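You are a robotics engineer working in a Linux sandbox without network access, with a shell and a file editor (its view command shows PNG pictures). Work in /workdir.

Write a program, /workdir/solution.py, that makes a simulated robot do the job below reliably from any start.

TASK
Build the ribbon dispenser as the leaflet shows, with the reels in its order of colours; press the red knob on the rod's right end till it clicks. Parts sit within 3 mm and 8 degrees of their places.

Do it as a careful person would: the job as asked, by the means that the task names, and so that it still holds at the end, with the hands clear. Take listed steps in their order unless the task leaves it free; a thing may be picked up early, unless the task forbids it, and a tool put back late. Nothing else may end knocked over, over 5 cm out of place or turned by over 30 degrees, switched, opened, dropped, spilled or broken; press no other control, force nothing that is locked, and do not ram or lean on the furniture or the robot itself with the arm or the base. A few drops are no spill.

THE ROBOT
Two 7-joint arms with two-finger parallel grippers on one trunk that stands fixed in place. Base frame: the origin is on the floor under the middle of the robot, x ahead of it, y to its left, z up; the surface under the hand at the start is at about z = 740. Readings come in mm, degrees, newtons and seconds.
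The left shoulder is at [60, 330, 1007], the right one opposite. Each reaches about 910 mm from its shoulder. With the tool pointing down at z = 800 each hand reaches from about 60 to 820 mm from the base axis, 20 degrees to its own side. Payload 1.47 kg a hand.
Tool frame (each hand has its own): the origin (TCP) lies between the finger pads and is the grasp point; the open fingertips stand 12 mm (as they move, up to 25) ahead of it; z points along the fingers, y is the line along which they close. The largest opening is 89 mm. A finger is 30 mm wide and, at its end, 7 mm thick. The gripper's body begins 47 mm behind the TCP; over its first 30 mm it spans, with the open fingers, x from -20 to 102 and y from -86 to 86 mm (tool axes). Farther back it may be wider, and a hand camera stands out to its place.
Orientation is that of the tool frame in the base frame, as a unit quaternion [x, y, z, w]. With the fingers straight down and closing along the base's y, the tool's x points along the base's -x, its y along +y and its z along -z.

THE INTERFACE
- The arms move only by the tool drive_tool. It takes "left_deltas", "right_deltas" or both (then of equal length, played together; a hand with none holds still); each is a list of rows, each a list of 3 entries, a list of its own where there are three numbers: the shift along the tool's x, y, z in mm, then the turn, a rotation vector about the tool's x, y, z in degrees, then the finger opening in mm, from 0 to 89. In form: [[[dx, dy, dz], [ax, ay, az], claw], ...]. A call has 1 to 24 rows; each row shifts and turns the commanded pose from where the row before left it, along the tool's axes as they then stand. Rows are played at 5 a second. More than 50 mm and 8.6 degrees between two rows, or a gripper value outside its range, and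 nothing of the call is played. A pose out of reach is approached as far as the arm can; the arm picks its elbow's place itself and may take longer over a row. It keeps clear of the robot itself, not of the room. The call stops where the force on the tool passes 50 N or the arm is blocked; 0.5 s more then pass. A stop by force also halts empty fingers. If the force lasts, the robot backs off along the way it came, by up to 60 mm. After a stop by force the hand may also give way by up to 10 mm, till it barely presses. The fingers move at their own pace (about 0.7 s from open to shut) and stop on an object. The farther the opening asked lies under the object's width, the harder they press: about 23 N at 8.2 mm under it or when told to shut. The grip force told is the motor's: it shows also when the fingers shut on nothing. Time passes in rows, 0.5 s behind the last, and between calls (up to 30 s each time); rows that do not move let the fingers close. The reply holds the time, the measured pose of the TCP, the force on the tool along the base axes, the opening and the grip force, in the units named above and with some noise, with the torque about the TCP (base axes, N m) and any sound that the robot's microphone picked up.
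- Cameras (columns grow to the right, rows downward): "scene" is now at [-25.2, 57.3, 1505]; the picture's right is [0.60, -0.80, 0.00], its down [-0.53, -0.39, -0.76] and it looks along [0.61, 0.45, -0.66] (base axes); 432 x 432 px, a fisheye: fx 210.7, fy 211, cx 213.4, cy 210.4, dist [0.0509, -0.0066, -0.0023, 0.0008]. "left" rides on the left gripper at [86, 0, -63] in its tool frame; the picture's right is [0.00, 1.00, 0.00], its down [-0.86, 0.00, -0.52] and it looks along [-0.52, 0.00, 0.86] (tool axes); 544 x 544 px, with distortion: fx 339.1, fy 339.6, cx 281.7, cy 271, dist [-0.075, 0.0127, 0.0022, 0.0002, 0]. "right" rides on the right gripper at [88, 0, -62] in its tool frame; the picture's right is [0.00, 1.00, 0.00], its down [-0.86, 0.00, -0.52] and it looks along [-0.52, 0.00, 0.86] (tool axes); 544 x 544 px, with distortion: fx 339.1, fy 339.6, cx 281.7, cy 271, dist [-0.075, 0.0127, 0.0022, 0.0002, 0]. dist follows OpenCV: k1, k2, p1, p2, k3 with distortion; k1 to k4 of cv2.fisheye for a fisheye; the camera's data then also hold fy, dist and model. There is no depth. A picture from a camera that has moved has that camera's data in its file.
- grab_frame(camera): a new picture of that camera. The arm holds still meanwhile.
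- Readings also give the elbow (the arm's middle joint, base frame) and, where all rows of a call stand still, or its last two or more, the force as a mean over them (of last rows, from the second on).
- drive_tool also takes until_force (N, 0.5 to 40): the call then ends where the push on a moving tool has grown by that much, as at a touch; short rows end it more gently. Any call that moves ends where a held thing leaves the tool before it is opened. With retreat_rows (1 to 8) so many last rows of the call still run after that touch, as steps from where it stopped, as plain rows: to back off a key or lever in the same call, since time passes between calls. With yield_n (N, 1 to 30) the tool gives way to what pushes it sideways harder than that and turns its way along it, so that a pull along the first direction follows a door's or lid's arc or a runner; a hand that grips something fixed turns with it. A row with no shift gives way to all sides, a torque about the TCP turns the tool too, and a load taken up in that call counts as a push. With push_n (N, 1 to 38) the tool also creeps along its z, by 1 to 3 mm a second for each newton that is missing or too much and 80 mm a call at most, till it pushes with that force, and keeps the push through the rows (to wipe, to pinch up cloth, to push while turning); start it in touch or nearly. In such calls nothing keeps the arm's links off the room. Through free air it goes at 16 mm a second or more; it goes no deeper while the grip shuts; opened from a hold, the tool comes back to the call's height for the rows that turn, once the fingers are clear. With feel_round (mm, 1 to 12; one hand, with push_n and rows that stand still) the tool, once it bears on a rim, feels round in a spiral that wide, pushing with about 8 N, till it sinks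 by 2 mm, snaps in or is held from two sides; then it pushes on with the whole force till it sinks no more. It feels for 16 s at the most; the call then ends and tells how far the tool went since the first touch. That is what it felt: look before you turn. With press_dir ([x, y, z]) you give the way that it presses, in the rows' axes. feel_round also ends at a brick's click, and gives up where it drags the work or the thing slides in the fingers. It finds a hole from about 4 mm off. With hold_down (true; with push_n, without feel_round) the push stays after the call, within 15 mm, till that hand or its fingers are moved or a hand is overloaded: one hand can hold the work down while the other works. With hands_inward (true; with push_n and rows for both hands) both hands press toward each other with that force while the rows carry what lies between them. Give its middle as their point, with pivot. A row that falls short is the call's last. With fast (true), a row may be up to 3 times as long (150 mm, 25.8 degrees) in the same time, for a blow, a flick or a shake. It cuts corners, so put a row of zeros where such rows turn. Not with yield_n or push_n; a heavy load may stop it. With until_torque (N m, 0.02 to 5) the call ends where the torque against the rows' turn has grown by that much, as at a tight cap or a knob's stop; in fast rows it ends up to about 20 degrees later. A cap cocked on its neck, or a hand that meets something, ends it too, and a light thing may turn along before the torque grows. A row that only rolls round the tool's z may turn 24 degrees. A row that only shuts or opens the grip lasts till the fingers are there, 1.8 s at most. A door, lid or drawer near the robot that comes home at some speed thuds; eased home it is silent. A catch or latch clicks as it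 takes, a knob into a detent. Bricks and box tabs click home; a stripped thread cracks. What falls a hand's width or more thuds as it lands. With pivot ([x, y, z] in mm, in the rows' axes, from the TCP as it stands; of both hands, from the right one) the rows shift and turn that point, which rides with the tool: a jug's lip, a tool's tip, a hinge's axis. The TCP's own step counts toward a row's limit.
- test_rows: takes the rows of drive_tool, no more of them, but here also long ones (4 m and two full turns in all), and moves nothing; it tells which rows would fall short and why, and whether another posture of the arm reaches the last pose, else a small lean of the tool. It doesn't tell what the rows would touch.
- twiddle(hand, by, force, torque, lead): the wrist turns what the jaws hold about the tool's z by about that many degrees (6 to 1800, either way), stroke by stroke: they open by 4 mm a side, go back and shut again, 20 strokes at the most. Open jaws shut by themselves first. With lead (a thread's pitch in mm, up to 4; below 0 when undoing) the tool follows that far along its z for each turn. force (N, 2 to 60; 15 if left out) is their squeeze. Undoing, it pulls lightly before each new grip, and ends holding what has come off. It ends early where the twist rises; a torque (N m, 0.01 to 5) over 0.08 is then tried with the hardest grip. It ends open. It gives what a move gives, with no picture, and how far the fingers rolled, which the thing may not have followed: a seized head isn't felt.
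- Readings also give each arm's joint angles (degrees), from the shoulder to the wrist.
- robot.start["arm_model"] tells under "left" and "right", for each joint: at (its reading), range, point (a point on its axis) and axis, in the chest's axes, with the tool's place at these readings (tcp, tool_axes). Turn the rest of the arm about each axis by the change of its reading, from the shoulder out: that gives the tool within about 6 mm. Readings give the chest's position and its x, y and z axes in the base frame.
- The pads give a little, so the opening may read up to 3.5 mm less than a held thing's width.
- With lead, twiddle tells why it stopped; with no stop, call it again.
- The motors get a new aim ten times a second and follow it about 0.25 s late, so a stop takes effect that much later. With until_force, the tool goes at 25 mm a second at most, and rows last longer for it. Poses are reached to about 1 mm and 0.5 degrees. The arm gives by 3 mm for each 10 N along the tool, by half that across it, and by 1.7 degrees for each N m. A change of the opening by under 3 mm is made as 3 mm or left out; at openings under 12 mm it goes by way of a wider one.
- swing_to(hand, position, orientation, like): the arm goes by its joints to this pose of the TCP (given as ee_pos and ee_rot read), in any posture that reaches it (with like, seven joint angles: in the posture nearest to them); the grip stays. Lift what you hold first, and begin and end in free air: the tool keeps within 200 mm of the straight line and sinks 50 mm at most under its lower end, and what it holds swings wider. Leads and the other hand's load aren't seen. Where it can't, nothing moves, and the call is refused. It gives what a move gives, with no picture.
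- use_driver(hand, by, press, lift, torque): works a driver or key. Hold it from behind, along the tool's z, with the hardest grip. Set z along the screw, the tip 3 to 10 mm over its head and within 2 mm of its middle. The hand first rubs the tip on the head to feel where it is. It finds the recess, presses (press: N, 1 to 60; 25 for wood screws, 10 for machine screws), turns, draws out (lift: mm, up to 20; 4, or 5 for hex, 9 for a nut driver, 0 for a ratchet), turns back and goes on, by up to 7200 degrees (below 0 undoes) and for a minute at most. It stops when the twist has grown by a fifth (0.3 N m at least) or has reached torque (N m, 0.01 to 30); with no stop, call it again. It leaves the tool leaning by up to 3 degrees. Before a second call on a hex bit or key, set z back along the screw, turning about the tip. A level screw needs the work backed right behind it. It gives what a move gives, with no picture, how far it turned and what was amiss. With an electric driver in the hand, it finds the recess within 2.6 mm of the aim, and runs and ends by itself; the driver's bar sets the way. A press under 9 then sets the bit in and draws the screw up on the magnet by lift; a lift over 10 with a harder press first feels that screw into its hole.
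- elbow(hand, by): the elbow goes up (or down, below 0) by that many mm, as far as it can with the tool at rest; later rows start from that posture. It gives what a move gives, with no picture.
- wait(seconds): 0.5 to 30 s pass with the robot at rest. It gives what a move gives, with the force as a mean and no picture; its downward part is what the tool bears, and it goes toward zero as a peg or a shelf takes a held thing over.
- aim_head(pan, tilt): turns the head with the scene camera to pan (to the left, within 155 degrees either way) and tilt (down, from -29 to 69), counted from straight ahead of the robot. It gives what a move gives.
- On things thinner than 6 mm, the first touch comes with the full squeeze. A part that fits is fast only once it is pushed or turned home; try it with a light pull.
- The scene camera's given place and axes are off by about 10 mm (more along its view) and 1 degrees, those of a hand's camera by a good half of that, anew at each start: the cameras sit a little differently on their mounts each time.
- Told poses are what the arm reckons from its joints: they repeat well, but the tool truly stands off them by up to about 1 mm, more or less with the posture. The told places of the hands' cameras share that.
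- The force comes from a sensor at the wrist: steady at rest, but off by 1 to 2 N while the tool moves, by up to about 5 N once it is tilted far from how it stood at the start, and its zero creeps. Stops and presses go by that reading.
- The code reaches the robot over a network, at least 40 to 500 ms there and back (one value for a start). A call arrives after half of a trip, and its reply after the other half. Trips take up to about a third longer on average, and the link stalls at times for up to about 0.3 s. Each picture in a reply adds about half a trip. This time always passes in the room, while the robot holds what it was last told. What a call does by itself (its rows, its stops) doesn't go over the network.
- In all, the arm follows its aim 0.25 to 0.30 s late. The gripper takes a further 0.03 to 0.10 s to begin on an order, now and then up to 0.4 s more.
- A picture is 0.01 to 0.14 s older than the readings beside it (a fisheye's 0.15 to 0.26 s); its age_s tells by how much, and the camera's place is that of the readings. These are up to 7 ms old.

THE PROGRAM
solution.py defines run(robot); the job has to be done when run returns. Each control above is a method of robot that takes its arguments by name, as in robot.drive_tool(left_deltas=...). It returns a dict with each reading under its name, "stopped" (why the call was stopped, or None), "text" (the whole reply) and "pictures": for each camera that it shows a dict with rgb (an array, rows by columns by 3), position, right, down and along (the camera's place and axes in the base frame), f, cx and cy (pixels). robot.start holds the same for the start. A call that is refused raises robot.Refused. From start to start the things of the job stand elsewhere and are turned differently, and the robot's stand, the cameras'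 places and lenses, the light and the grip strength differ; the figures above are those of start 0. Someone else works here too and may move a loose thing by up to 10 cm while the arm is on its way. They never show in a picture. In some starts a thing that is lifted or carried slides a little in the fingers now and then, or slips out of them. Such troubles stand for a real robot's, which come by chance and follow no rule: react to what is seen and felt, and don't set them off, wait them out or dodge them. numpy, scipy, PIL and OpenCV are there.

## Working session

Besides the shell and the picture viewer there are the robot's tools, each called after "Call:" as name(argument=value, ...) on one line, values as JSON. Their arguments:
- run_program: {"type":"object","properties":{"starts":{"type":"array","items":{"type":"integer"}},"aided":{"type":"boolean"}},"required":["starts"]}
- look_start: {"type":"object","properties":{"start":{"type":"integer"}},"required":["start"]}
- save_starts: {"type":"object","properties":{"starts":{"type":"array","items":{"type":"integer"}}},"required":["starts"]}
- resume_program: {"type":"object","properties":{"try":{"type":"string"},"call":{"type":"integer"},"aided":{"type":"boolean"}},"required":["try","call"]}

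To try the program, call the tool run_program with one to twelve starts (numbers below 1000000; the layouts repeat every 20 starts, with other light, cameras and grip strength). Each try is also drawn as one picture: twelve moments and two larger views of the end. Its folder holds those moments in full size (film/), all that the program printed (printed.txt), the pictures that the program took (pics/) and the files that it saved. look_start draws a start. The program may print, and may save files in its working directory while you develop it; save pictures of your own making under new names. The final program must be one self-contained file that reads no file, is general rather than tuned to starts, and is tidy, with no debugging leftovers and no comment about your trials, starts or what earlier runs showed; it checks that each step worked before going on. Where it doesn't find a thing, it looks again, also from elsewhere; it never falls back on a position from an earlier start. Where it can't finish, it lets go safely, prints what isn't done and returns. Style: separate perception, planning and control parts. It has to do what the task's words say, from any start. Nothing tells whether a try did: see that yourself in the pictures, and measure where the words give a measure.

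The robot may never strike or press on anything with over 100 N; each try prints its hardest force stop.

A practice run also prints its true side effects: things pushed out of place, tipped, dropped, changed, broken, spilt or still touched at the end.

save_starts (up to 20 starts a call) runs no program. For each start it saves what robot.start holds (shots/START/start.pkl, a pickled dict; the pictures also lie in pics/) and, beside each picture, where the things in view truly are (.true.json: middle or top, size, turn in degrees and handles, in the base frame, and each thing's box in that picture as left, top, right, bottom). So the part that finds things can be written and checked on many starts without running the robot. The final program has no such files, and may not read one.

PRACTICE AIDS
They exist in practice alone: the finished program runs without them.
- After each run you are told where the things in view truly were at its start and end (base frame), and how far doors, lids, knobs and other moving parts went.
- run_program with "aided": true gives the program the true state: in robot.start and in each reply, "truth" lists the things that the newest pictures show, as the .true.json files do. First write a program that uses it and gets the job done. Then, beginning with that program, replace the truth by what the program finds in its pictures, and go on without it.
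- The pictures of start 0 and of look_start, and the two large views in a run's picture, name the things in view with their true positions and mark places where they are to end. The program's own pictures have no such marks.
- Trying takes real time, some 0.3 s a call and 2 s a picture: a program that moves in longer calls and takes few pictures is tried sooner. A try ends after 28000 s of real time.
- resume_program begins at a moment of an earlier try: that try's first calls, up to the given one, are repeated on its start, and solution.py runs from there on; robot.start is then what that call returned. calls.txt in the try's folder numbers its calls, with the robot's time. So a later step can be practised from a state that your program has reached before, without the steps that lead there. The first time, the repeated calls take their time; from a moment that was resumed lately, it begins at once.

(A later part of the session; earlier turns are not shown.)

Call:
run_program(starts=[110,111,112,113,114,115,116,117,118,119], aided=true)

```text
start 110: the program ran to its end; ended at 1198 s after 645 calls; force stops 0; side effects: none; picture: runs/030_start110/film.png
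truly, at the start (base frame, mm): dispenser board middle [652.0, 121.0, 750.0], turned -95.0 degrees; end cheek middle [577.0, -79.0, 771.0], turned -14.0 degrees; reel divider middle [544.0, -55.0, 771.0], turned -14.0 degrees; reel divider middle [618.0, -74.0, 771.0], turned -14.0 degrees; reel divider middle [655.0, -83.0, 771.0], turned -14.0 degrees; reel divider middle [728.0, -101.0, 771.0], turned -14.0 degrees; end cheek middle [688.0, -107.0, 771.0], turned -14.0 degrees; ribbon reel middle [607.0, 354.0, 778.0], turned 3.0 degrees; ribbon reel middle [445.0, 345.0, 778.0], turned -177.0 degrees; ribbon reel middle [661.0, 357.0, 778.0], turned -177.0 degrees; ribbon reel middle [553.0, 351.0, 778.0], turned -177.0 degrees; ribbon reel middle [499.0, 348.0, 778.0], turned -177.0 degrees; reel rod middle [481.0, 157.0, 764.0], turned -180.0 degrees; guide bar middle [417.0, 154.0, 764.0], turned -180.0 degrees; rod knob middle [449.0, 154.0, 759.0], turned -180.0 degrees; reel holder middle [553.0, 351.0, 747.0], turned 3.0 degrees
truly, at the end (base frame, mm): dispenser board middle [592.0, 102.0, 750.0], turned -66.0 degrees; end cheek middle [620.0, 30.0, 771.0], turned -66.0 degrees; reel divider middle [583.0, 149.0, 771.0], turned -66.0 degrees; reel divider middle [596.0, 121.0, 771.0], turned 114.0 degrees; reel divider middle [609.0, 92.0, 771.0], turned -66.0 degrees; reel divider middle [621.0, 64.0, 771.0], turned -66.0 degrees; end cheek middle [557.0, 171.0, 771.0], turned -66.0 degrees; ribbon reel middle [577.0, 162.0, 784.0], turned -156.0 degrees; ribbon reel middle [590.0, 134.0, 784.0], turned -156.0 degrees; ribbon reel middle [602.0, 106.0, 784.0], turned -158.0 degrees; ribbon reel middle [614.0, 79.0, 784.0], turned 23.0 degrees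; ribbon reel middle [627.0, 50.0, 784.0], turned 24.0 degrees; reel rod middle [601.0, 109.0, 783.0], turned -156.0 degrees; guide bar middle [564.0, 89.0, 767.0], turned 24.0 degrees; rod knob middle [639.0, 23.0, 783.0], turned 24.0 degrees; thimble middle [442.0, -440.0, 751.0], turned 90.0 degrees
[645 1198] end real 2636 cpu 230

start 111: the program ran to its end; ended at 1068 s after 553 calls; force stops 0; side effects: none; picture: runs/030_start111/film.png
truly, at the start (base frame, mm): dispenser board middle [588.0, -108.0, 750.0], turned 28.0 degrees; end cheek middle [482.0, -301.0, 771.0], turned 7.0 degrees; reel divider middle [442.0, -291.0, 771.0], turned 7.0 degrees; reel divider middle [518.0, -282.0, 771.0], turned 7.0 degrees; reel divider middle [555.0, -277.0, 771.0], turned 7.0 degrees; reel divider middle [631.0, -267.0, 771.0], turned 7.0 degrees; end cheek middle [595.0, -287.0, 771.0], turned 7.0 degrees; ribbon reel middle [595.0, 146.0, 778.0], turned -7.0 degrees; ribbon reel middle [435.0, 166.0, 778.0], turned 173.0 degrees; ribbon reel middle [649.0, 139.0, 778.0], turned 173.0 degrees; ribbon reel middle [542.0, 152.0, 778.0], turned 173.0 degrees; ribbon reel middle [488.0, 159.0, 778.0], turned 173.0 degrees; reel rod middle [443.0, -49.0, 764.0], turned -175.0 degrees; guide bar middle [380.0, -57.0, 764.0], turned -175.0 degrees; rod knob middle [411.0, -54.0, 759.0], turned -175.0 degrees; reel holder middle [542.0, 152.0, 747.0], turned -7.0 degrees
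truly, at the end (base frame, mm): dispenser board middle [543.0, -67.0, 750.0], turned -90.0 degrees; end cheek middle [539.0, -145.0, 771.0], turned -90.0 degrees; reel divider middle [555.0, -21.0, 771.0], turned -90.0 degrees; reel divider middle [555.0, -52.0, 771.0], turned -90.0 degrees; reel divider middle [554.0, -83.0, 771.0], turned -90.0 degrees; reel divider middle [554.0, -114.0, 771.0], turned -90.0 degrees; end cheek middle [539.0, 10.0, 771.0], turned -90.0 degrees; ribbon reel middle [554.0, -7.0, 784.0], turned 180.0 degrees; ribbon reel middle [554.0, -37.0, 784.0], turned 180.0 degrees; ribbon reel middle [554.0, -68.0, 784.0], turned 2.0 degrees; ribbon reel middle [554.0, -99.0, 784.0], turned 180.0 degrees; ribbon reel middle [554.0, -131.0, 784.0], turned 0.0 degrees; reel rod middle [554.0, -65.0, 783.0], turned 180.0 degrees; guide bar middle [512.0, -68.0, 767.0], turned 0.0 degrees; rod knob middle [554.0, -158.0, 783.0], turned 9.0 degrees; teal mailer front wall middle [373.0, 455.0, 741.0], turned to 0.0 degrees (shut 90.0, open 0.0)
truly, parts that move: teal mailer right inner wall turns from 90 (shut) to 0 (open) degrees: -0 at the start, -0 to -0 on the way, -0 at the end; teal mailer right wall top turns from 90 (shut) to 0 (open) degrees: -0 at the start, -0 to -0 on the way, -0 at the end; teal mailer front wall turns from 90 (shut) to 0 (open) degrees: 0 at the start, 0 to 0 on the way, 0 at the end
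[553 1068] end real 2431 cpu 209

start 112: the program ran to its end; ended at 992 s after 535 calls; force stops 0; side effects: none; picture: runs/030_start112/film.png
truly, at the start (base frame, mm): dispenser board middle [543.0, 75.0, 750.0], turned -79.0 degrees; end cheek middle [452.0, -155.0, 771.0], turned 22.0 degrees; reel divider middle [411.0, -155.0, 771.0], turned 22.0 degrees; reel divider middle [482.0, -127.0, 771.0], turned 22.0 degrees; reel divider middle [517.0, -113.0, 771.0], turned 22.0 degrees; reel divider middle [588.0, -85.0, 771.0], turned 22.0 degrees; end cheek middle [558.0, -113.0, 771.0], turned 22.0 degrees; ribbon reel middle [529.0, 276.0, 778.0], turned -5.0 degrees; ribbon reel middle [368.0, 291.0, 778.0], turned 175.0 degrees; ribbon reel middle [583.0, 272.0, 778.0], turned 175.0 degrees; ribbon reel middle [476.0, 281.0, 778.0], turned 175.0 degrees; ribbon reel middle [422.0, 286.0, 778.0], turned 175.0 degrees; reel rod middle [420.0, 105.0, 764.0], turned 175.0 degrees; guide bar middle [356.0, 108.0, 764.0], turned 175.0 degrees; rod knob middle [388.0, 105.0, 759.0], turned 175.0 degrees; teal mailer front wall middle [373.0, 605.0, 741.0], turned to 0.0 degrees (shut 90.0, open 0.0)
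truly, at the end (base frame, mm): dispenser board middle [543.0, 75.0, 750.0], turned -79.0 degrees; end cheek middle [553.0, -3.0, 771.0], turned -79.0 degrees; reel divider middle [545.0, 121.0, 771.0], turned -79.0 degrees; reel divider middle [551.0, 91.0, 771.0], turned -79.0 degrees; reel divider middle [556.0, 61.0, 771.0], turned -79.0 degrees; reel divider middle [562.0, 31.0, 771.0], turned -79.0 degrees; end cheek middle [525.0, 149.0, 771.0], turned -79.0 degrees; ribbon reel middle [543.0, 136.0, 784.0], turned -169.0 degrees; ribbon reel middle [548.0, 106.0, 784.0], turned -172.0 degrees; ribbon reel middle [554.0, 75.0, 784.0], turned 12.0 degrees; ribbon reel middle [560.0, 46.0, 784.0], turned -169.0 degrees; ribbon reel middle [565.0, 16.0, 784.0], turned -169.0 degrees; reel rod middle [552.0, 79.0, 784.0], turned -169.0 degrees; guide bar middle [356.0, 108.0, 764.0], turned 174.0 degrees; bobbin middle [402.0, -370.0, 759.0], turned 90.0 degrees; thimble middle [392.0, -490.0, 751.0], turned 90.0 degrees
truly, parts that move: teal mailer front wall turns from 90 (shut) to 0 (open) degrees: 0 at the start, 0 to 0 on the way, 0 at the end; teal mailer right inner wall turns from 90 (shut) to 0 (open) degrees: -0 at the start, -0 to -0 on the way, -0 at the end
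Stopped: the knob is not to be seen. Not done: 1 x knob, 1 x bar, the knob's click.
[535 992] end real 2268 cpu 252

start 113: the program ran to its end; ended at 1333 s after 673 calls; force stops 0; side effects: none; picture: runs/030_start113/film.png
truly, at the start (base frame, mm): dispenser board middle [503.0, 47.0, 750.0], turned -88.0 degrees; end cheek middle [380.0, -161.0, 771.0], turned -7.0 degrees; reel divider middle [344.0, -141.0, 771.0], turned -7.0 degrees; reel divider middle [419.0, -151.0, 771.0], turned -7.0 degrees; reel divider middle [457.0, -155.0, 771.0], turned -7.0 degrees; reel divider middle [533.0, -164.0, 771.0], turned -7.0 degrees; end cheek middle [493.0, -175.0, 771.0], turned -7.0 degrees; ribbon reel middle [448.0, 234.0, 778.0], turned 7.0 degrees; ribbon reel middle [288.0, 215.0, 778.0], turned -173.0 degrees; ribbon reel middle [502.0, 240.0, 778.0], turned -173.0 degrees; ribbon reel middle [395.0, 228.0, 778.0], turned -173.0 degrees; ribbon reel middle [341.0, 221.0, 778.0], turned -173.0 degrees; reel rod middle [325.0, 13.0, 764.0], turned -165.0 degrees; guide bar middle [264.0, -7.0, 764.0], turned -165.0 degrees; rod knob middle [295.0, 2.0, 759.0], turned -165.0 degrees; upright holder middle [438.0, -153.0, 747.0], turned -7.0 degrees
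truly, at the end (base frame, mm): dispenser board middle [504.0, 47.0, 750.0], turned -88.0 degrees; end cheek middle [502.0, -31.0, 771.0], turned -88.0 degrees; reel divider middle [513.0, 93.0, 771.0], turned -88.0 degrees; reel divider middle [514.0, 63.0, 771.0], turned -88.0 degrees; reel divider middle [515.0, 31.0, 771.0], turned -88.0 degrees; reel divider middle [516.0, 1.0, 771.0], turned -88.0 degrees; end cheek middle [497.0, 124.0, 771.0], turned -89.0 degrees; ribbon reel middle [513.0, 107.0, 784.0], turned -178.0 degrees; ribbon reel middle [514.0, 77.0, 784.0], turned -178.0 degrees; ribbon reel middle [515.0, 47.0, 784.0], turned 3.0 degrees; ribbon reel middle [515.0, 17.0, 784.0], turned -178.0 degrees; ribbon reel middle [516.0, -15.0, 784.0], turned -178.0 degrees; reel rod middle [514.0, 50.0, 784.0], turned -178.0 degrees; guide bar middle [472.0, 48.0, 767.0], turned 2.0 degrees; rod knob middle [517.0, -44.0, 783.0], turned -178.0 degrees; bobbin middle [302.0, -420.0, 759.0], turned 90.0 degrees
truly, parts that move: teal mailer right inner wall turns from 90 (shut) to 0 (open) degrees: -0 at the start, -0 to -0 on the way, -0 at the end; teal mailer right wall top turns from 90 (shut) to 0 (open) degrees: -0 at the start, -0 to -0 on the way, -0 at the end; teal mailer right outer wall turns from 90 (shut) to 0 (open) degrees: -0 at the start, -0 to -0 on the way, -0 at the end; teal mailer right lid wing turns from 90 (shut) to 0 (open) degrees: 0 at the start, 0 to 0 on the way, 0 at the end; teal mailer right back ear turns from 90 (shut) to 0 (open) degrees: 0 at the start, 0 to 0 on the way, 0 at the end
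Stopped: a reel is not in its place. Not done: nothing else.
[673 1332] end real 2643 cpu 268

start 114: the program ran to its end; ended at 1821 s after 941 calls; force stops 0; side effects: none; picture: runs/030_start114/film.png
truly, at the start (base frame, mm): dispenser board middle [496.0, -43.0, 750.0], turned 178.0 degrees; end cheek middle [313.0, -229.0, 771.0], turned -2.0 degrees; reel divider middle [275.0, -213.0, 771.0], turned -2.0 degrees; reel divider middle [351.0, -215.0, 771.0], turned -2.0 degrees; reel divider middle [389.0, -216.0, 771.0], turned -2.0 degrees; reel divider middle [465.0, -219.0, 771.0], turned -2.0 degrees; end cheek middle [427.0, -233.0, 771.0], turned -2.0 degrees; ribbon reel middle [465.0, 170.0, 778.0], turned 2.0 degrees; ribbon reel middle [303.0, 163.0, 778.0], turned -178.0 degrees; ribbon reel middle [519.0, 172.0, 778.0], turned -178.0 degrees; ribbon reel middle [411.0, 168.0, 778.0], turned -178.0 degrees; ribbon reel middle [357.0, 165.0, 778.0], turned -178.0 degrees; reel rod middle [333.0, -4.0, 764.0], turned -159.0 degrees; guide bar middle [274.0, -30.0, 764.0], turned -159.0 degrees; rod knob middle [304.0, -19.0, 759.0], turned -159.0 degrees; sewing tray middle [432.0, -360.0, 754.0], turned 0.0 degrees
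truly, at the end (base frame, mm): dispenser board middle [498.0, -45.0, 750.0], turned -90.0 degrees; end cheek middle [493.0, -123.0, 771.0], turned -90.0 degrees; reel divider middle [509.0, 1.0, 771.0], turned -90.0 degrees; reel divider middle [509.0, -30.0, 771.0], turned -90.0 degrees; reel divider middle [509.0, -60.0, 771.0], turned -90.0 degrees; reel divider middle [509.0, -91.0, 771.0], turned 90.0 degrees; end cheek middle [494.0, 33.0, 771.0], turned -90.0 degrees; ribbon reel middle [509.0, 15.0, 784.0], turned 180.0 degrees; ribbon reel middle [509.0, -14.0, 784.0], turned 180.0 degrees; ribbon reel middle [509.0, -45.0, 784.0], turned 0.0 degrees; ribbon reel middle [509.0, -77.0, 784.0], turned 180.0 degrees; ribbon reel middle [509.0, -109.0, 784.0], turned 180.0 degrees; reel rod middle [509.0, -43.0, 783.0], turned 180.0 degrees; guide bar middle [466.0, -45.0, 767.0], turned -1.0 degrees; rod knob middle [509.0, -136.0, 783.0], turned 180.0 degrees; bobbin middle [302.0, -470.0, 759.0], turned 90.0 degrees
truly, parts that move: teal mailer lid turns from 90 (shut) to 0 (open) degrees: -0 at the start, -0 to -0 on the way, -0 at the end; teal mailer right inner wall turns from 90 (shut) to 0 (open) degrees: -0 at the start, -0 to -0 on the way, -0 at the end; teal mailer right back ear turns from 90 (shut) to 0 (open) degrees: 0 at the start, 0 to 0 on the way, 0 at the end; teal mailer right outer wall turns from 90 (shut) to 0 (open) degrees: -0 at the start, -0 to -0 on the way, -0 at the end; teal mailer right lid wing turns from 90 (shut) to 0 (open) degrees: 0 at the start, 0 to 0 on the way, 0 at the end
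[941 1821] end real 3643 cpu 336

start 115: the program ran to its end; ended at 1470 s after 637 calls; force stops 0; side effects: none; picture: runs/030_start115/film.png
truly, at the start (base frame, mm): dispenser board middle [623.0, 115.0, 750.0], turned -79.0 degrees; end cheek middle [523.0, -106.0, 771.0], turned 8.0 degrees; reel divider middle [484.0, -96.0, 771.0], turned 8.0 degrees; reel divider middle [559.0, -86.0, 771.0], turned 8.0 degrees; reel divider middle [597.0, -80.0, 771.0], turned 8.0 degrees; reel divider middle [672.0, -70.0, 771.0], turned 8.0 degrees; end cheek middle [636.0, -90.0, 771.0], turned 8.0 degrees; ribbon reel middle [639.0, 296.0, 778.0], turned 3.0 degrees; ribbon reel middle [477.0, 286.0, 778.0], turned -177.0 degrees; ribbon reel middle [693.0, 299.0, 778.0], turned -177.0 degrees; ribbon reel middle [585.0, 293.0, 778.0], turned -177.0 degrees; ribbon reel middle [531.0, 290.0, 778.0], turned -177.0 degrees; reel rod middle [515.0, 94.0, 764.0], turned 171.0 degrees; guide bar middle [451.0, 102.0, 764.0], turned 170.0 degrees; rod knob middle [483.0, 97.0, 759.0], turned 171.0 degrees; reel holder middle [585.0, 293.0, 747.0], turned 3.0 degrees
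truly, at the end (base frame, mm): dispenser board middle [626.0, 74.0, 750.0], turned -74.0 degrees; end cheek middle [644.0, -1.0, 771.0], turned -74.0 degrees; reel divider middle [624.0, 122.0, 771.0], turned 106.0 degrees; reel divider middle [632.0, 92.0, 771.0], turned 106.0 degrees; reel divider middle [641.0, 63.0, 771.0], turned -74.0 degrees; reel divider middle [649.0, 33.0, 771.0], turned -74.0 degrees; end cheek middle [601.0, 148.0, 771.0], turned -74.0 degrees; ribbon reel middle [619.0, 137.0, 784.0], turned -164.0 degrees; ribbon reel middle [627.0, 108.0, 784.0], turned 16.0 degrees; ribbon reel middle [636.0, 78.0, 784.0], turned 30.0 degrees; ribbon reel middle [645.0, 47.0, 784.0], turned -164.0 degrees; ribbon reel middle [654.0, 17.0, 784.0], turned 17.0 degrees; reel rod middle [636.0, 80.0, 783.0], turned -163.0 degrees; guide bar middle [596.0, 64.0, 767.0], turned 16.0 degrees; rod knob middle [662.0, -10.0, 783.0], turned 17.0 degrees; bobbin middle [452.0, -370.0, 759.0], turned 90.0 degrees
truly, parts that move: teal mailer right inner wall turns from 90 (shut) to 0 (open) degrees: -0 at the start, -0 to -0 on the way, -0 at the end
[637 1470] end real 2786 cpu 285

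start 116: the program ran to its end; ended at 1234 s after 553 calls; force stops 0; side effects: none; picture: runs/030_start116/film.png
truly, at the start (base frame, mm): dispenser board middle [473.0, 139.0, 750.0], turned -76.0 degrees; end cheek middle [362.0, -103.0, 771.0], turned -2.0 degrees; reel divider middle [324.0, -86.0, 771.0], turned -2.0 degrees; reel divider middle [400.0, -89.0, 771.0], turned -2.0 degrees; reel divider middle [438.0, -91.0, 771.0], turned -2.0 degrees; reel divider middle [514.0, -94.0, 771.0], turned -2.0 degrees; end cheek middle [476.0, -107.0, 771.0], turned -2.0 degrees; ribbon reel middle [495.0, 296.0, 778.0], turned -1.0 degrees; ribbon reel middle [333.0, 300.0, 778.0], turned 179.0 degrees; ribbon reel middle [549.0, 294.0, 778.0], turned 179.0 degrees; ribbon reel middle [441.0, 297.0, 778.0], turned 179.0 degrees; ribbon reel middle [387.0, 298.0, 778.0], turned 179.0 degrees; reel rod middle [343.0, 112.0, 764.0], turned 171.0 degrees; guide bar middle [279.0, 119.0, 764.0], turned 171.0 degrees; rod knob middle [311.0, 114.0, 759.0], turned 171.0 degrees; reel holder middle [441.0, 297.0, 747.0], turned -1.0 degrees
truly, at the end (base frame, mm): dispenser board middle [477.0, 140.0, 750.0], turned -74.0 degrees; end cheek middle [495.0, 64.0, 771.0], turned -74.0 degrees; reel divider middle [475.0, 187.0, 771.0], turned -74.0 degrees; reel divider middle [484.0, 158.0, 771.0], turned -74.0 degrees; reel divider middle [492.0, 128.0, 771.0], turned -74.0 degrees; reel divider middle [501.0, 98.0, 771.0], turned -74.0 degrees; end cheek middle [452.0, 214.0, 771.0], turned -74.0 degrees; ribbon reel middle [472.0, 201.0, 784.0], turned -164.0 degrees; ribbon reel middle [480.0, 172.0, 784.0], turned -164.0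 degrees; ribbon reel middle [488.0, 143.0, 784.0], turned 16.0 degrees; ribbon reel middle [496.0, 113.0, 784.0], turned 16.0 degrees; ribbon reel middle [505.0, 82.0, 784.0], turned -164.0 degrees; reel rod middle [487.0, 145.0, 784.0], turned -164.0 degrees; guide bar middle [447.0, 132.0, 767.0], turned 16.0 degrees; rod knob middle [512.0, 55.0, 784.0], turned -164.0 degrees; bobbin middle [302.0, -370.0, 759.0], turned 90.0 degrees
truly, parts that move: teal mailer right inner wall turns from 90 (shut) to 0 (open) degrees: -0 at the start, -0 to -0 on the way, -0 at the end
[553 1234] end real 2618 cpu 241

start 117: the program ran to its end; ended at 1157 s after 566 calls; force stops 0; side effects: none; picture: runs/030_start117/film.png
truly, at the start (base frame, mm): dispenser board middle [639.0, 86.0, 750.0], turned -80.0 degrees; end cheek middle [465.0, -148.0, 771.0], turned -21.0 degrees; reel divider middle [435.0, -120.0, 771.0], turned -21.0 degrees; reel divider middle [506.0, -148.0, 771.0], turned -21.0 degrees; reel divider middle [541.0, -162.0, 771.0], turned -21.0 degrees; reel divider middle [612.0, -190.0, 771.0], turned -21.0 degrees; end cheek middle [571.0, -190.0, 771.0], turned -21.0 degrees; ribbon reel middle [636.0, 259.0, 778.0], turned 5.0 degrees; ribbon reel middle [474.0, 246.0, 778.0], turned -175.0 degrees; ribbon reel middle [690.0, 263.0, 778.0], turned -175.0 degrees; ribbon reel middle [582.0, 255.0, 778.0], turned -175.0 degrees; ribbon reel middle [528.0, 250.0, 778.0], turned -175.0 degrees; reel rod middle [478.0, 79.0, 764.0], turned 151.0 degrees; guide bar middle [421.0, 107.0, 764.0], turned 151.0 degrees; rod knob middle [449.0, 92.0, 759.0], turned 151.0 degrees; rod holder middle [448.0, 92.0, 752.0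], turned -119.0 degrees
truly, at the end (base frame, mm): dispenser board middle [609.0, 27.0, 750.0], turned -90.0 degrees; end cheek middle [604.0, -51.0, 771.0], turned -91.0 degrees; reel divider middle [621.0, 73.0, 771.0], turned -90.0 degrees; reel divider middle [620.0, 42.0, 771.0], turned -90.0 degrees; reel divider middle [620.0, 11.0, 771.0], turned -90.0 degrees; reel divider middle [620.0, -20.0, 771.0], turned 90.0 degrees; end cheek middle [606.0, 105.0, 771.0], turned -91.0 degrees; ribbon reel middle [620.0, 88.0, 784.0], turned 180.0 degrees; ribbon reel middle [620.0, 58.0, 784.0], turned 180.0 degrees; ribbon reel middle [620.0, 26.0, 784.0], turned 0.0 degrees; ribbon reel middle [620.0, -4.0, 784.0], turned 0.0 degrees; ribbon reel middle [620.0, -34.0, 784.0], turned -1.0 degrees; reel rod middle [620.0, 29.0, 783.0], turned 179.0 degrees; guide bar middle [578.0, 28.0, 767.0], turned -1.0 degrees; rod knob middle [619.0, -64.0, 783.0], turned 179.0 degrees; bobbin middle [452.0, -420.0, 759.0], turned 90.0 degrees
truly, parts that move: teal mailer right front ear turns from 90 (shut) to 0 (open) degrees: -0 at the start, -0 to -0 on the way, -0 at the end
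[566 1157] end real 2386 cpu 203

start 118: the program ran to its end; ended at 1507 s after 717 calls; force stops 0; side effects: none; picture: runs/030_start118/film.png
truly, at the start (base frame, mm): dispenser board middle [528.0, 0.0, 750.0], turned -88.0 degrees; end cheek middle [427.0, -196.0, 771.0], turned 9.0 degrees; reel divider middle [388.0, -186.0, 771.0], turned 9.0 degrees; reel divider middle [463.0, -175.0, 771.0], turned 9.0 degrees; reel divider middle [500.0, -169.0, 771.0], turned 9.0 degrees; reel divider middle [575.0, -158.0, 771.0], turned 9.0 degrees; end cheek middle [540.0, -178.0, 771.0], turned 9.0 degrees; ribbon reel middle [612.0, 232.0, 778.0], turned 3.0 degrees; ribbon reel middle [450.0, 223.0, 778.0], turned -177.0 degrees; ribbon reel middle [666.0, 235.0, 778.0], turned -177.0 degrees; ribbon reel middle [558.0, 229.0, 778.0], turned -177.0 degrees; ribbon reel middle [504.0, 226.0, 778.0], turned -177.0 degrees; reel rod middle [442.0, 39.0, 764.0], turned -174.0 degrees; guide bar middle [378.0, 30.0, 764.0], turned -174.0 degrees; rod knob middle [410.0, 33.0, 759.0], turned -174.0 degrees; upright holder middle [481.0, -172.0, 747.0], turned 9.0 degrees
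truly, at the end (base frame, mm): dispenser board middle [527.0, 0.0, 750.0], turned -87.0 degrees; end cheek middle [526.0, -78.0, 771.0], turned -87.0 degrees; reel divider middle [537.0, 16.0, 771.0], turned -87.0 degrees; reel divider middle [539.0, -16.0, 771.0], turned -87.0 degrees; ribbon reel middle [536.0, 60.0, 784.0], turned 3.0 degrees; ribbon reel middle [537.0, 31.0, 784.0], turned -177.0 degrees; ribbon reel middle [538.0, -1.0, 784.0], turned -177.0 degrees; ribbon reel middle [540.0, -32.0, 784.0], turned 3.0 degrees; ribbon reel middle [541.0, -62.0, 784.0], turned -177.0 degrees; reel rod middle [538.0, 4.0, 784.0], turned 3.0 degrees; guide bar middle [378.0, 30.0, 764.0], turned -175.0 degrees; rod knob middle [342.0, 302.0, 752.0], turned 17.0 degrees; bobbin middle [352.0, -420.0, 759.0], turned 90.0 degrees; teal mailer left outer wall middle [397.0, 661.0, 741.0], turned to -0.0 degrees (shut 90.0, open 0.0); teal mailer left front ear middle [324.0, 650.0, 741.0], turned to -0.0 degrees (shut 90.0, open 0.0); teal mailer middle [397.0, 555.0, 741.0], turned -90.0 degrees
truly, parts that move: teal mailer right inner wall turns from 90 (shut) to 0 (open) degrees: -0 at the start, -0 to -0 on the way, -0 at the end; teal mailer right wall top turns from 90 (shut) to 0 (open) degrees: -0 at the start, -0 to -0 on the way, -0 at the end; teal mailer right outer wall turns from 90 (shut) to 0 (open) degrees: -0 at the start, -0 to -0 on the way, -0 at the end; teal mailer left outer wall turns from 90 (shut) to 0 (open) degrees: -0 at the start, -0 to -0 on the way, -0 at the end; teal mailer left front ear turns from 90 (shut) to 0 (open) degrees: -0 at the start, -0 to -0 on the way, -0 at the end
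solution.py:1031: RuntimeWarning: invalid value encountered in scalar divide
  if abs(eye[0]) > 0.3 and (np.percentile(middle, 20) / np.median(rim) < 0.8) != (x < 0):
Stopped: the knob lies where it can't be gripped. Not done: 1 x knob, 1 x bar, the knob's click.
[717 1507] end real 2985 cpu 360

start 119: the program ran to its end; ended at 3507 s after 1712 calls; force stops 0; side effects: none; picture: runs/030_start119/film.png
truly, at the start (base frame, mm): dispenser board middle [581.0, 134.0, 750.0], turned -179.0 degrees; end cheek middle [441.0, -108.0, 771.0], turned 14.0 degrees; reel divider middle [400.0, -102.0, 771.0], turned 14.0 degrees; reel divider middle [474.0, -84.0, 771.0], turned 14.0 degrees; reel divider middle [511.0, -75.0, 771.0], turned 14.0 degrees; reel divider middle [585.0, -57.0, 771.0], turned 14.0 degrees; end cheek middle [551.0, -81.0, 771.0], turned 14.0 degrees; ribbon reel middle [538.0, 367.0, 778.0], turned 29.0 degrees; ribbon reel middle [397.0, 289.0, 778.0], turned -151.0 degrees; ribbon reel middle [586.0, 394.0, 778.0], turned -151.0 degrees; ribbon reel middle [491.0, 341.0, 778.0], turned -151.0 degrees; ribbon reel middle [444.0, 315.0, 778.0], turned -151.0 degrees; reel rod middle [432.0, 116.0, 764.0], turned -168.0 degrees; guide bar middle [370.0, 100.0, 764.0], turned -168.0 degrees; rod knob middle [401.0, 106.0, 759.0], turned -168.0 degrees; reel holder middle [491.0, 341.0, 747.0], turned 29.0 degrees
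truly, at the end (base frame, mm): dispenser board middle [542.0, 82.0, 750.0], turned -90.0 degrees; end cheek middle [539.0, 4.0, 771.0], turned -90.0 degrees; reel divider middle [554.0, 128.0, 771.0], turned -90.0 degrees; reel divider middle [554.0, 97.0, 771.0], turned 90.0 degrees; reel divider middle [554.0, 66.0, 771.0], turned -90.0 degrees; reel divider middle [554.0, 35.0, 771.0], turned -90.0 degrees; end cheek middle [538.0, 159.0, 771.0], turned -90.0 degrees; ribbon reel middle [553.0, 143.0, 784.0], turned 180.0 degrees; ribbon reel middle [553.0, 113.0, 784.0], turned 180.0 degrees; ribbon reel middle [554.0, 82.0, 784.0], turned -180.0 degrees; ribbon reel middle [553.0, 50.0, 784.0], turned 0.0 degrees; ribbon reel middle [553.0, 19.0, 784.0], turned 0.0 degrees; reel rod middle [553.0, 84.0, 783.0], turned -180.0 degrees; guide bar middle [511.0, 80.0, 767.0], turned 0.0 degrees; rod knob middle [553.0, -10.0, 783.0], turned 0.0 degrees; thimble middle [392.0, -440.0, 751.0], turned 90.0 degrees
truly, parts that move: teal mailer right inner wall turns from 90 (shut) to 0 (open) degrees: -0 at the start, -0 to -0 on the way, -0 at the end
[1712 3507] end real 6692 cpu 975
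```

```bash
cd /workdir; for s in 110 111 112 113 114 115 116 117 118 119; do echo "--- $s: drops $(grep -c DROP runs/030_start$s/log.txt) shoves $(grep -c '] shove' runs/030_start$s/log.txt) recov $(grep -c '== recover' runs/030_start$s/log.txt)"; done; for s in 112 118; do echo "--- $s"; grep -E "DROP|SLIP|seek|SWING|shove|bore|== (hand_on|search|recover)|STOP [^ds]|sees.*False|gauge.*False|follow.*False" runs/030_start$s/log.txt | tail -22 | cut -c1-190; done; echo --- 113; tail -8 runs/030_start113/log.txt | cut -c1-250
```

```text
--- 110: drops 3 shoves 0 recov 4
--- 111: drops 2 shoves 0 recov 2
--- 112: drops 2 shoves 0 recov 2
--- 113: drops 7 shoves 1 recov 6
--- 114: drops 5 shoves 0 recov 6
--- 115: drops 3 shoves 0 recov 3
--- 116: drops 1 shoves 0 recov 3
--- 117: drops 3 shoves 0 recov 2
--- 118: drops 7 shoves 0 recov 8
--- 119: drops 4 shoves 1 recov 13
--- 112
[288 515] DROP reel
[288 522] SLIPPED left [536. 110. 870.] dev drop
[288 522] == recover reel real 1396 cpu 108
[303 547] seek [293, 296, 300, 303] reel green True [465.6 207.  768.7] x [-0.93  0.37  0.  ] z [ 0. -0.  1.] agree 0.67 truth [466. 208. 768.]
[410 776] bore 410 [ 1.  0. -0.]
[424 794] DROP knob
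[424 800] SLIPPED right [347.  96. 828.] dev drop
[424 800] == recover knob real 1909 cpu 182
[442 836] bore 431 [1.  0.  0.3]
[442 836] seek [431, 434, 439, 442] knob red False [288.9 167.2 754.7] x [0.96 0.   0.28] z [-0.28 -0.    0.96] agree 0.16 truth
[472 871] bore 439 [ 0.1  0.8 -0.6]
[472 871] seek [431, 434, 439, 442, 445, 448, 451, 454, 457, 460, 463, 466, 469, 472] knob red False [ 403.9 -361.9  752.6] x [ 0.09  0.81 -0.58] z [0.06 0.58 0.81] agree 0.33 truth
[483 902] bore 483 [-0.1 -0.6 -0.8]
[483 902] seek [475, 476, 480, 483] knob red False [ 402.2 -367.8  779.9] x [-0.06 -0.61 -0.79] z [-0.07 -0.79  0.61] agree 0.20 truth
[493 919] bore 490 [-0.2 -0.6 -0.8]
[493 919] seek [485, 486, 490, 493] knob red False [ 401.4 -369.3  778.2] x [-0.17 -0.58 -0.8 ] z [-0.23 -0.76  0.61] agree 0.29 truth
[523 953] bore 499 [-0.3 -0.6 -0.8]
[523 953] seek [485, 486, 490, 493, 496, 499, 502, 505, 508, 511, 514, 517, 520, 523] knob red False [ 402.  -368.3  780.3] x [-0.29 -0.56 -0.78] z [-0.36 -0.69  0.63] agree 0.26 truth
[533 983] bore 533 [-0.1 -0.6 -0.8]
[533 983] seek [525, 526, 530, 533] knob red False [ 401.6 -368.1  780.5] x [-0.09 -0.57 -0.82] z [-0.13 -0.81  0.58] agree 0.25 truth
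--- 118
[426 860] == hand_on reel real 2055 cpu 210
[479 964] DROP reel
[479 969] SLIPPED left [506. 226. 830.] dev drop
[479 969] == recover reel real 2259 cpu 229
[494 995] seek [484, 487, 491, 494] reel blue True [505.1 225.8 778.4] x [-1.   -0.05  0.  ] z [0. 0. 1.] agree 0.71 truth [505. 226. 778.]
[546 1116] DROP rod
[546 1125] SLIPPED left [526. 287. 847.] dev drop
[546 1125] == recover rod real 2499 cpu 263
[563 1155] seek [552, 555, 560, 563] rod None True [465.1 141.  751.6] x [-0.05 -1.   -0.09] z [-0.   -0.09  1.  ] agree 0.84 truth [465. 141. 752.]
[584 1219] == hand_on rod real 2624 cpu 295
[645 1326] bore 645 [ 1. -0. -0.]
[657 1342] DROP knob
[657 1351] SLIPPED right [ 546. -149.  828.] dev drop
[657 1351] == recover knob real 2798 cpu 314
[674 1386] bore 666 [ 0.   0.1 -1. ]
[674 1386] seek [663, 666, 671, 674] knob red True [ 488.6 -125.3  750.4] x [ 0.01  0.07 -1.  ] z [0.14 0.99 0.07] agree 0.55 truth [ 488. -126.  749.]
[678 1419] bore 678 [-0.  0. -1.]
[690 1438] == hand_on knob real 2895 cpu 342
[690 1438] == recover knob real 2895 cpu 342
[709 1480] bore 706 [ 0.1 -0.7  0.7]
[709 1480] seek [701, 704, 706, 709] knob red True [342.3 302.1 752. ] x [ 0.1  -0.71  0.69] z [-0.1   0.69  0.72] agree 0.57 truth [342. 302. 752.]
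[713 1498] bore 713 [-0.1  0.7 -0.7]
--- 113
[665 1315]   l 36  p [424.2   2.9 934. ] e [ 0.8 -0.1 -0.6  0.  -0.  -0.2] F [-0.21 -0.01 -0.16] w 88.9 
[667 1319]   l 12  p [369.9 420.2 981. ] e [-0.1  0.2  0.9 -0.2 -0.   0.3] F [ 0.2 -0.3 -0.3] w 88.9 
[669 1324]   r 18  p [422.6  85.4 932.5] e [ 1.5 -0.1 -2.1  0.6 -0.   0.3] F [0.34 1.99 0.57] w 88.9 
[670 1324] follow [666, 670] board True [502.9  47.  740.1] yaw -88.2 moved [-0.43 -0.67  0.17] agree 0.56 slack [ 0.08  0.14 -0.39 -0.03  0.01 -0.05] [0. 0. 0. 0. 0. 0.]
[670 1324] == leave real 2638 cpu 268
[671 1328]   l 2  p [370.  420.3 980. ] e [ 0.   0.3 -0.1 -0.1 -0.1 -0.3] F [-0.1 -0.2 -0.1] w 88.9 
[672 1331]   r 14  p [ 371.  -421.1  978.5] e [ 1.  -1.1 -1.6 -0.2  0.3  0. ] F [-0.1  2.2  0.3] w 88.9 
[673 1332] end real 2643 cpu 268
```

```bash
cd /workdir && grep -E "DROP|seek|SWING|shove |== (hand_on|search)|STOP [^ds]" runs/030_start119/log.txt | cut -c1-170; cat dev/snap.py
```

```text
[154 287] DROP divider
[170 325] seek [160, 163, 167, 170] divider None True [516.1  84.5 761.1] x [-0.22 -0.01  0.98] z [0.1  0.99 0.03] agree 0.67 truth [517.  84. 762.]
[184 371] == hand_on divider real 897 cpu 74
[226 444] seek [215, 218, 223, 226] divider None True [342.3 -25.5 741.4] x [ 0. -0.  1.] z [ 0.33 -0.94 -0.  ] agree 0.83 truth [343. -26. 743.]
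[240 478] == hand_on divider real 1141 cpu 96
[342 650] DROP reel
[402 787] DROP reel
[418 823] seek [407, 410, 415, 418] reel yellow True [575.6 285.8 767.6] x [ 0.86  0.5  -0.01] z [0.01 0.   1.  ] agree 0.42 truth [577. 284. 768.]
[522 1028] seek [511, 514, 519, 522] reel yellow True [ 399.4 -198.6  766.4] x [-0.01 -1.   -0.  ] z [-0. -0.  1.] agree 0.82 truth [ 400. -199.  768.]
[626 1225] seek [615, 618, 623, 626] reel yellow True [ 400.2 -199.8  766.7] x [ 0. -1. -0.] z [ 0. -0.  1.] agree 0.83 truth [ 400. -200.  768.]
[764 1493] seek [753, 756, 761, 764] reel green True [ 401.9 -199.   767.5] x [0.01 1.   0.02] z [-0.   -0.02  1.  ] agree 0.73 truth [ 402. -199.  768.]
[785 1540] == search board real 2877 cpu 272
[913 1789] seek [902, 905, 910, 913] reel blue True [ 403.3 -200.1  767.2] x [-0.01 -1.   -0.01] z [-0.   -0.01  1.  ] agree 0.80 truth [ 404. -200.  768.]
[1018 1990] seek [1007, 1010, 1015, 1018] reel blue True [ 400.9 -198.8  766.6] x [-0.01 -1.   -0.  ] z [-0. -0.  1.] agree 0.81 truth [ 401. -199.  768.]
[1125 2193] seek [1114, 1117, 1122, 1125] reel blue True [ 400.4 -199.9  766.4] x [-0. -1. -0.] z [-0. -0.  1.] agree 0.80 truth [ 401. -200.  768.]
[1146 2242] == search board real 4167 cpu 399
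[1162 2283] == search board real 4258 cpu 407
[1188 2342] == search board real 4389 cpu 421
[1245 2478] == search board real 4653 cpu 447
[1265 2522] DROP rod
[1282 2556] seek [1271, 1274, 1279, 1282] rod None True [428.  126.4 765.2] x [ 0.16 -0.99  0.05] z [-0.01  0.04  1.  ] agree 0.55 truth [429. 125. 766.]
[1292 2581] == search board real 4807 cpu 466
[1535 3011] seek [1524, 1527, 1532, 1535] knob red True [545.5 -22.8 749.4] x [-0.    0.01 -1.  ] z [-0.02  1.    0.01] agree 0.47 truth [547. -22. 749.]
[1535 3011] == shove knob real 5873 cpu 636
[1535 3011] shove right from [546. -23. 783.] by [97. 17.  0.] heading 100
[1541 3061]   r 23 {'push_n': 3} p [641.6  -6.1 770.5] e [ -0.7   0.2 -14.4  -0.    0.    0.1] F [-1.1  0.   0.7] w 0.0 STOP the pose is out of reach
[1560 3097] seek [1547, 1550, 1557, 1560] knob red True [545.3 -23.2 750.7] x [ 0.01  0.01 -1.  ] z [0.89 0.45 0.01] agree 0.41 truth [547. -22. 749.]
[1601 3276] == hand_on knob real 6420 cpu 941
[1625 3326] seek [1613, 1616, 1621, 1625] knob red True [ 340.4 -153.4  748.3] x [-0.13 -0.99 -0.  ] z [-0. -0.  1.] agree 0.33 truth [ 341. -154.  751.]
exec(open('/workdir/dev/lib.py').read())
_z=open('/workdir/src/z_dev.py').read()
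exec(_z[_z.index('def restore'):_z.index('class Rec')])
class Fake:
    def __init__(s,r): s.start=r
_cache={}
def snaps(run):
    d=glob.glob(f'/workdir/runs/{run}*/snaps.pkl')[0]
    if d not in _cache: _cache[d]=pickle.load(open(d,'rb'))
    return os.path.dirname(d),_cache[d]
def picfile(d,D,n):
    ns=[v['n'] for s in D['snaps'] for v in s['views']]
    fs=sorted((f for f in glob.glob(d+'/pics/*.png') if 'scene' not in f),key=lambda f:int(os.path.basename(f).split('_')[0]))
    return fs[len(fs)-len(ns)+ns.index(n)]
def load(run,*calls):
    """Job in the state of the last of these looks, with their views."""
    d,D=snaps(run); sn=[s for s in D['snaps'] if any(v['n'] in calls for v in s['views'])]
    st=sn[-1]['state']; J=Job(Fake(st['reading'])); restore(J,st); views=[]; made={}
    for s in sn:
        for v in s['views']:
            if v['n'] not in calls: continue
            rgb=np.array(Image.open(picfile(d,D,v['n'])).convert('RGB'))
            tools={h:made.setdefault((h,c[0].tobytes()),[Link(c[0]),Link(np.eye(4),TOOL_SLACK)]) for h,c in v['tools'].items()}
            w=View(dict(v['pic'],rgb=rgb),v['hand'],J.scene.mounts[v['hand']],J.scene.lenses[v['hand']],tools,v['openings']); w.n=v['n']; views.append(w); J.latest[w.hand]=w
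    J.truth=sn[-1]['truth']
    return J,views
def show(J,views,things=None,centre=None,r=130,sc=3,cols=None,out='/workdir/pics/a.png',raw=False):
    S=J.scene; tr=traces_of(views,things or S.things,S.things); ims=[]
    for v in views:
        for t in ([[],tr] if raw else [tr]):
            im=draw(v,t,sc,rot=False)
            if centre is not None:
                c=np.clip(v.project(np.array([centre]))[0],r,544-r).astype(int); im=im[(c[1]-r)*sc:(c[1]+r)*sc,(c[0]-r)*sc:(c[0]+r)*sc]
            ims.append(im[::-1,::-1])
    tile(ims,cols or min(len(ims),2),out)
```

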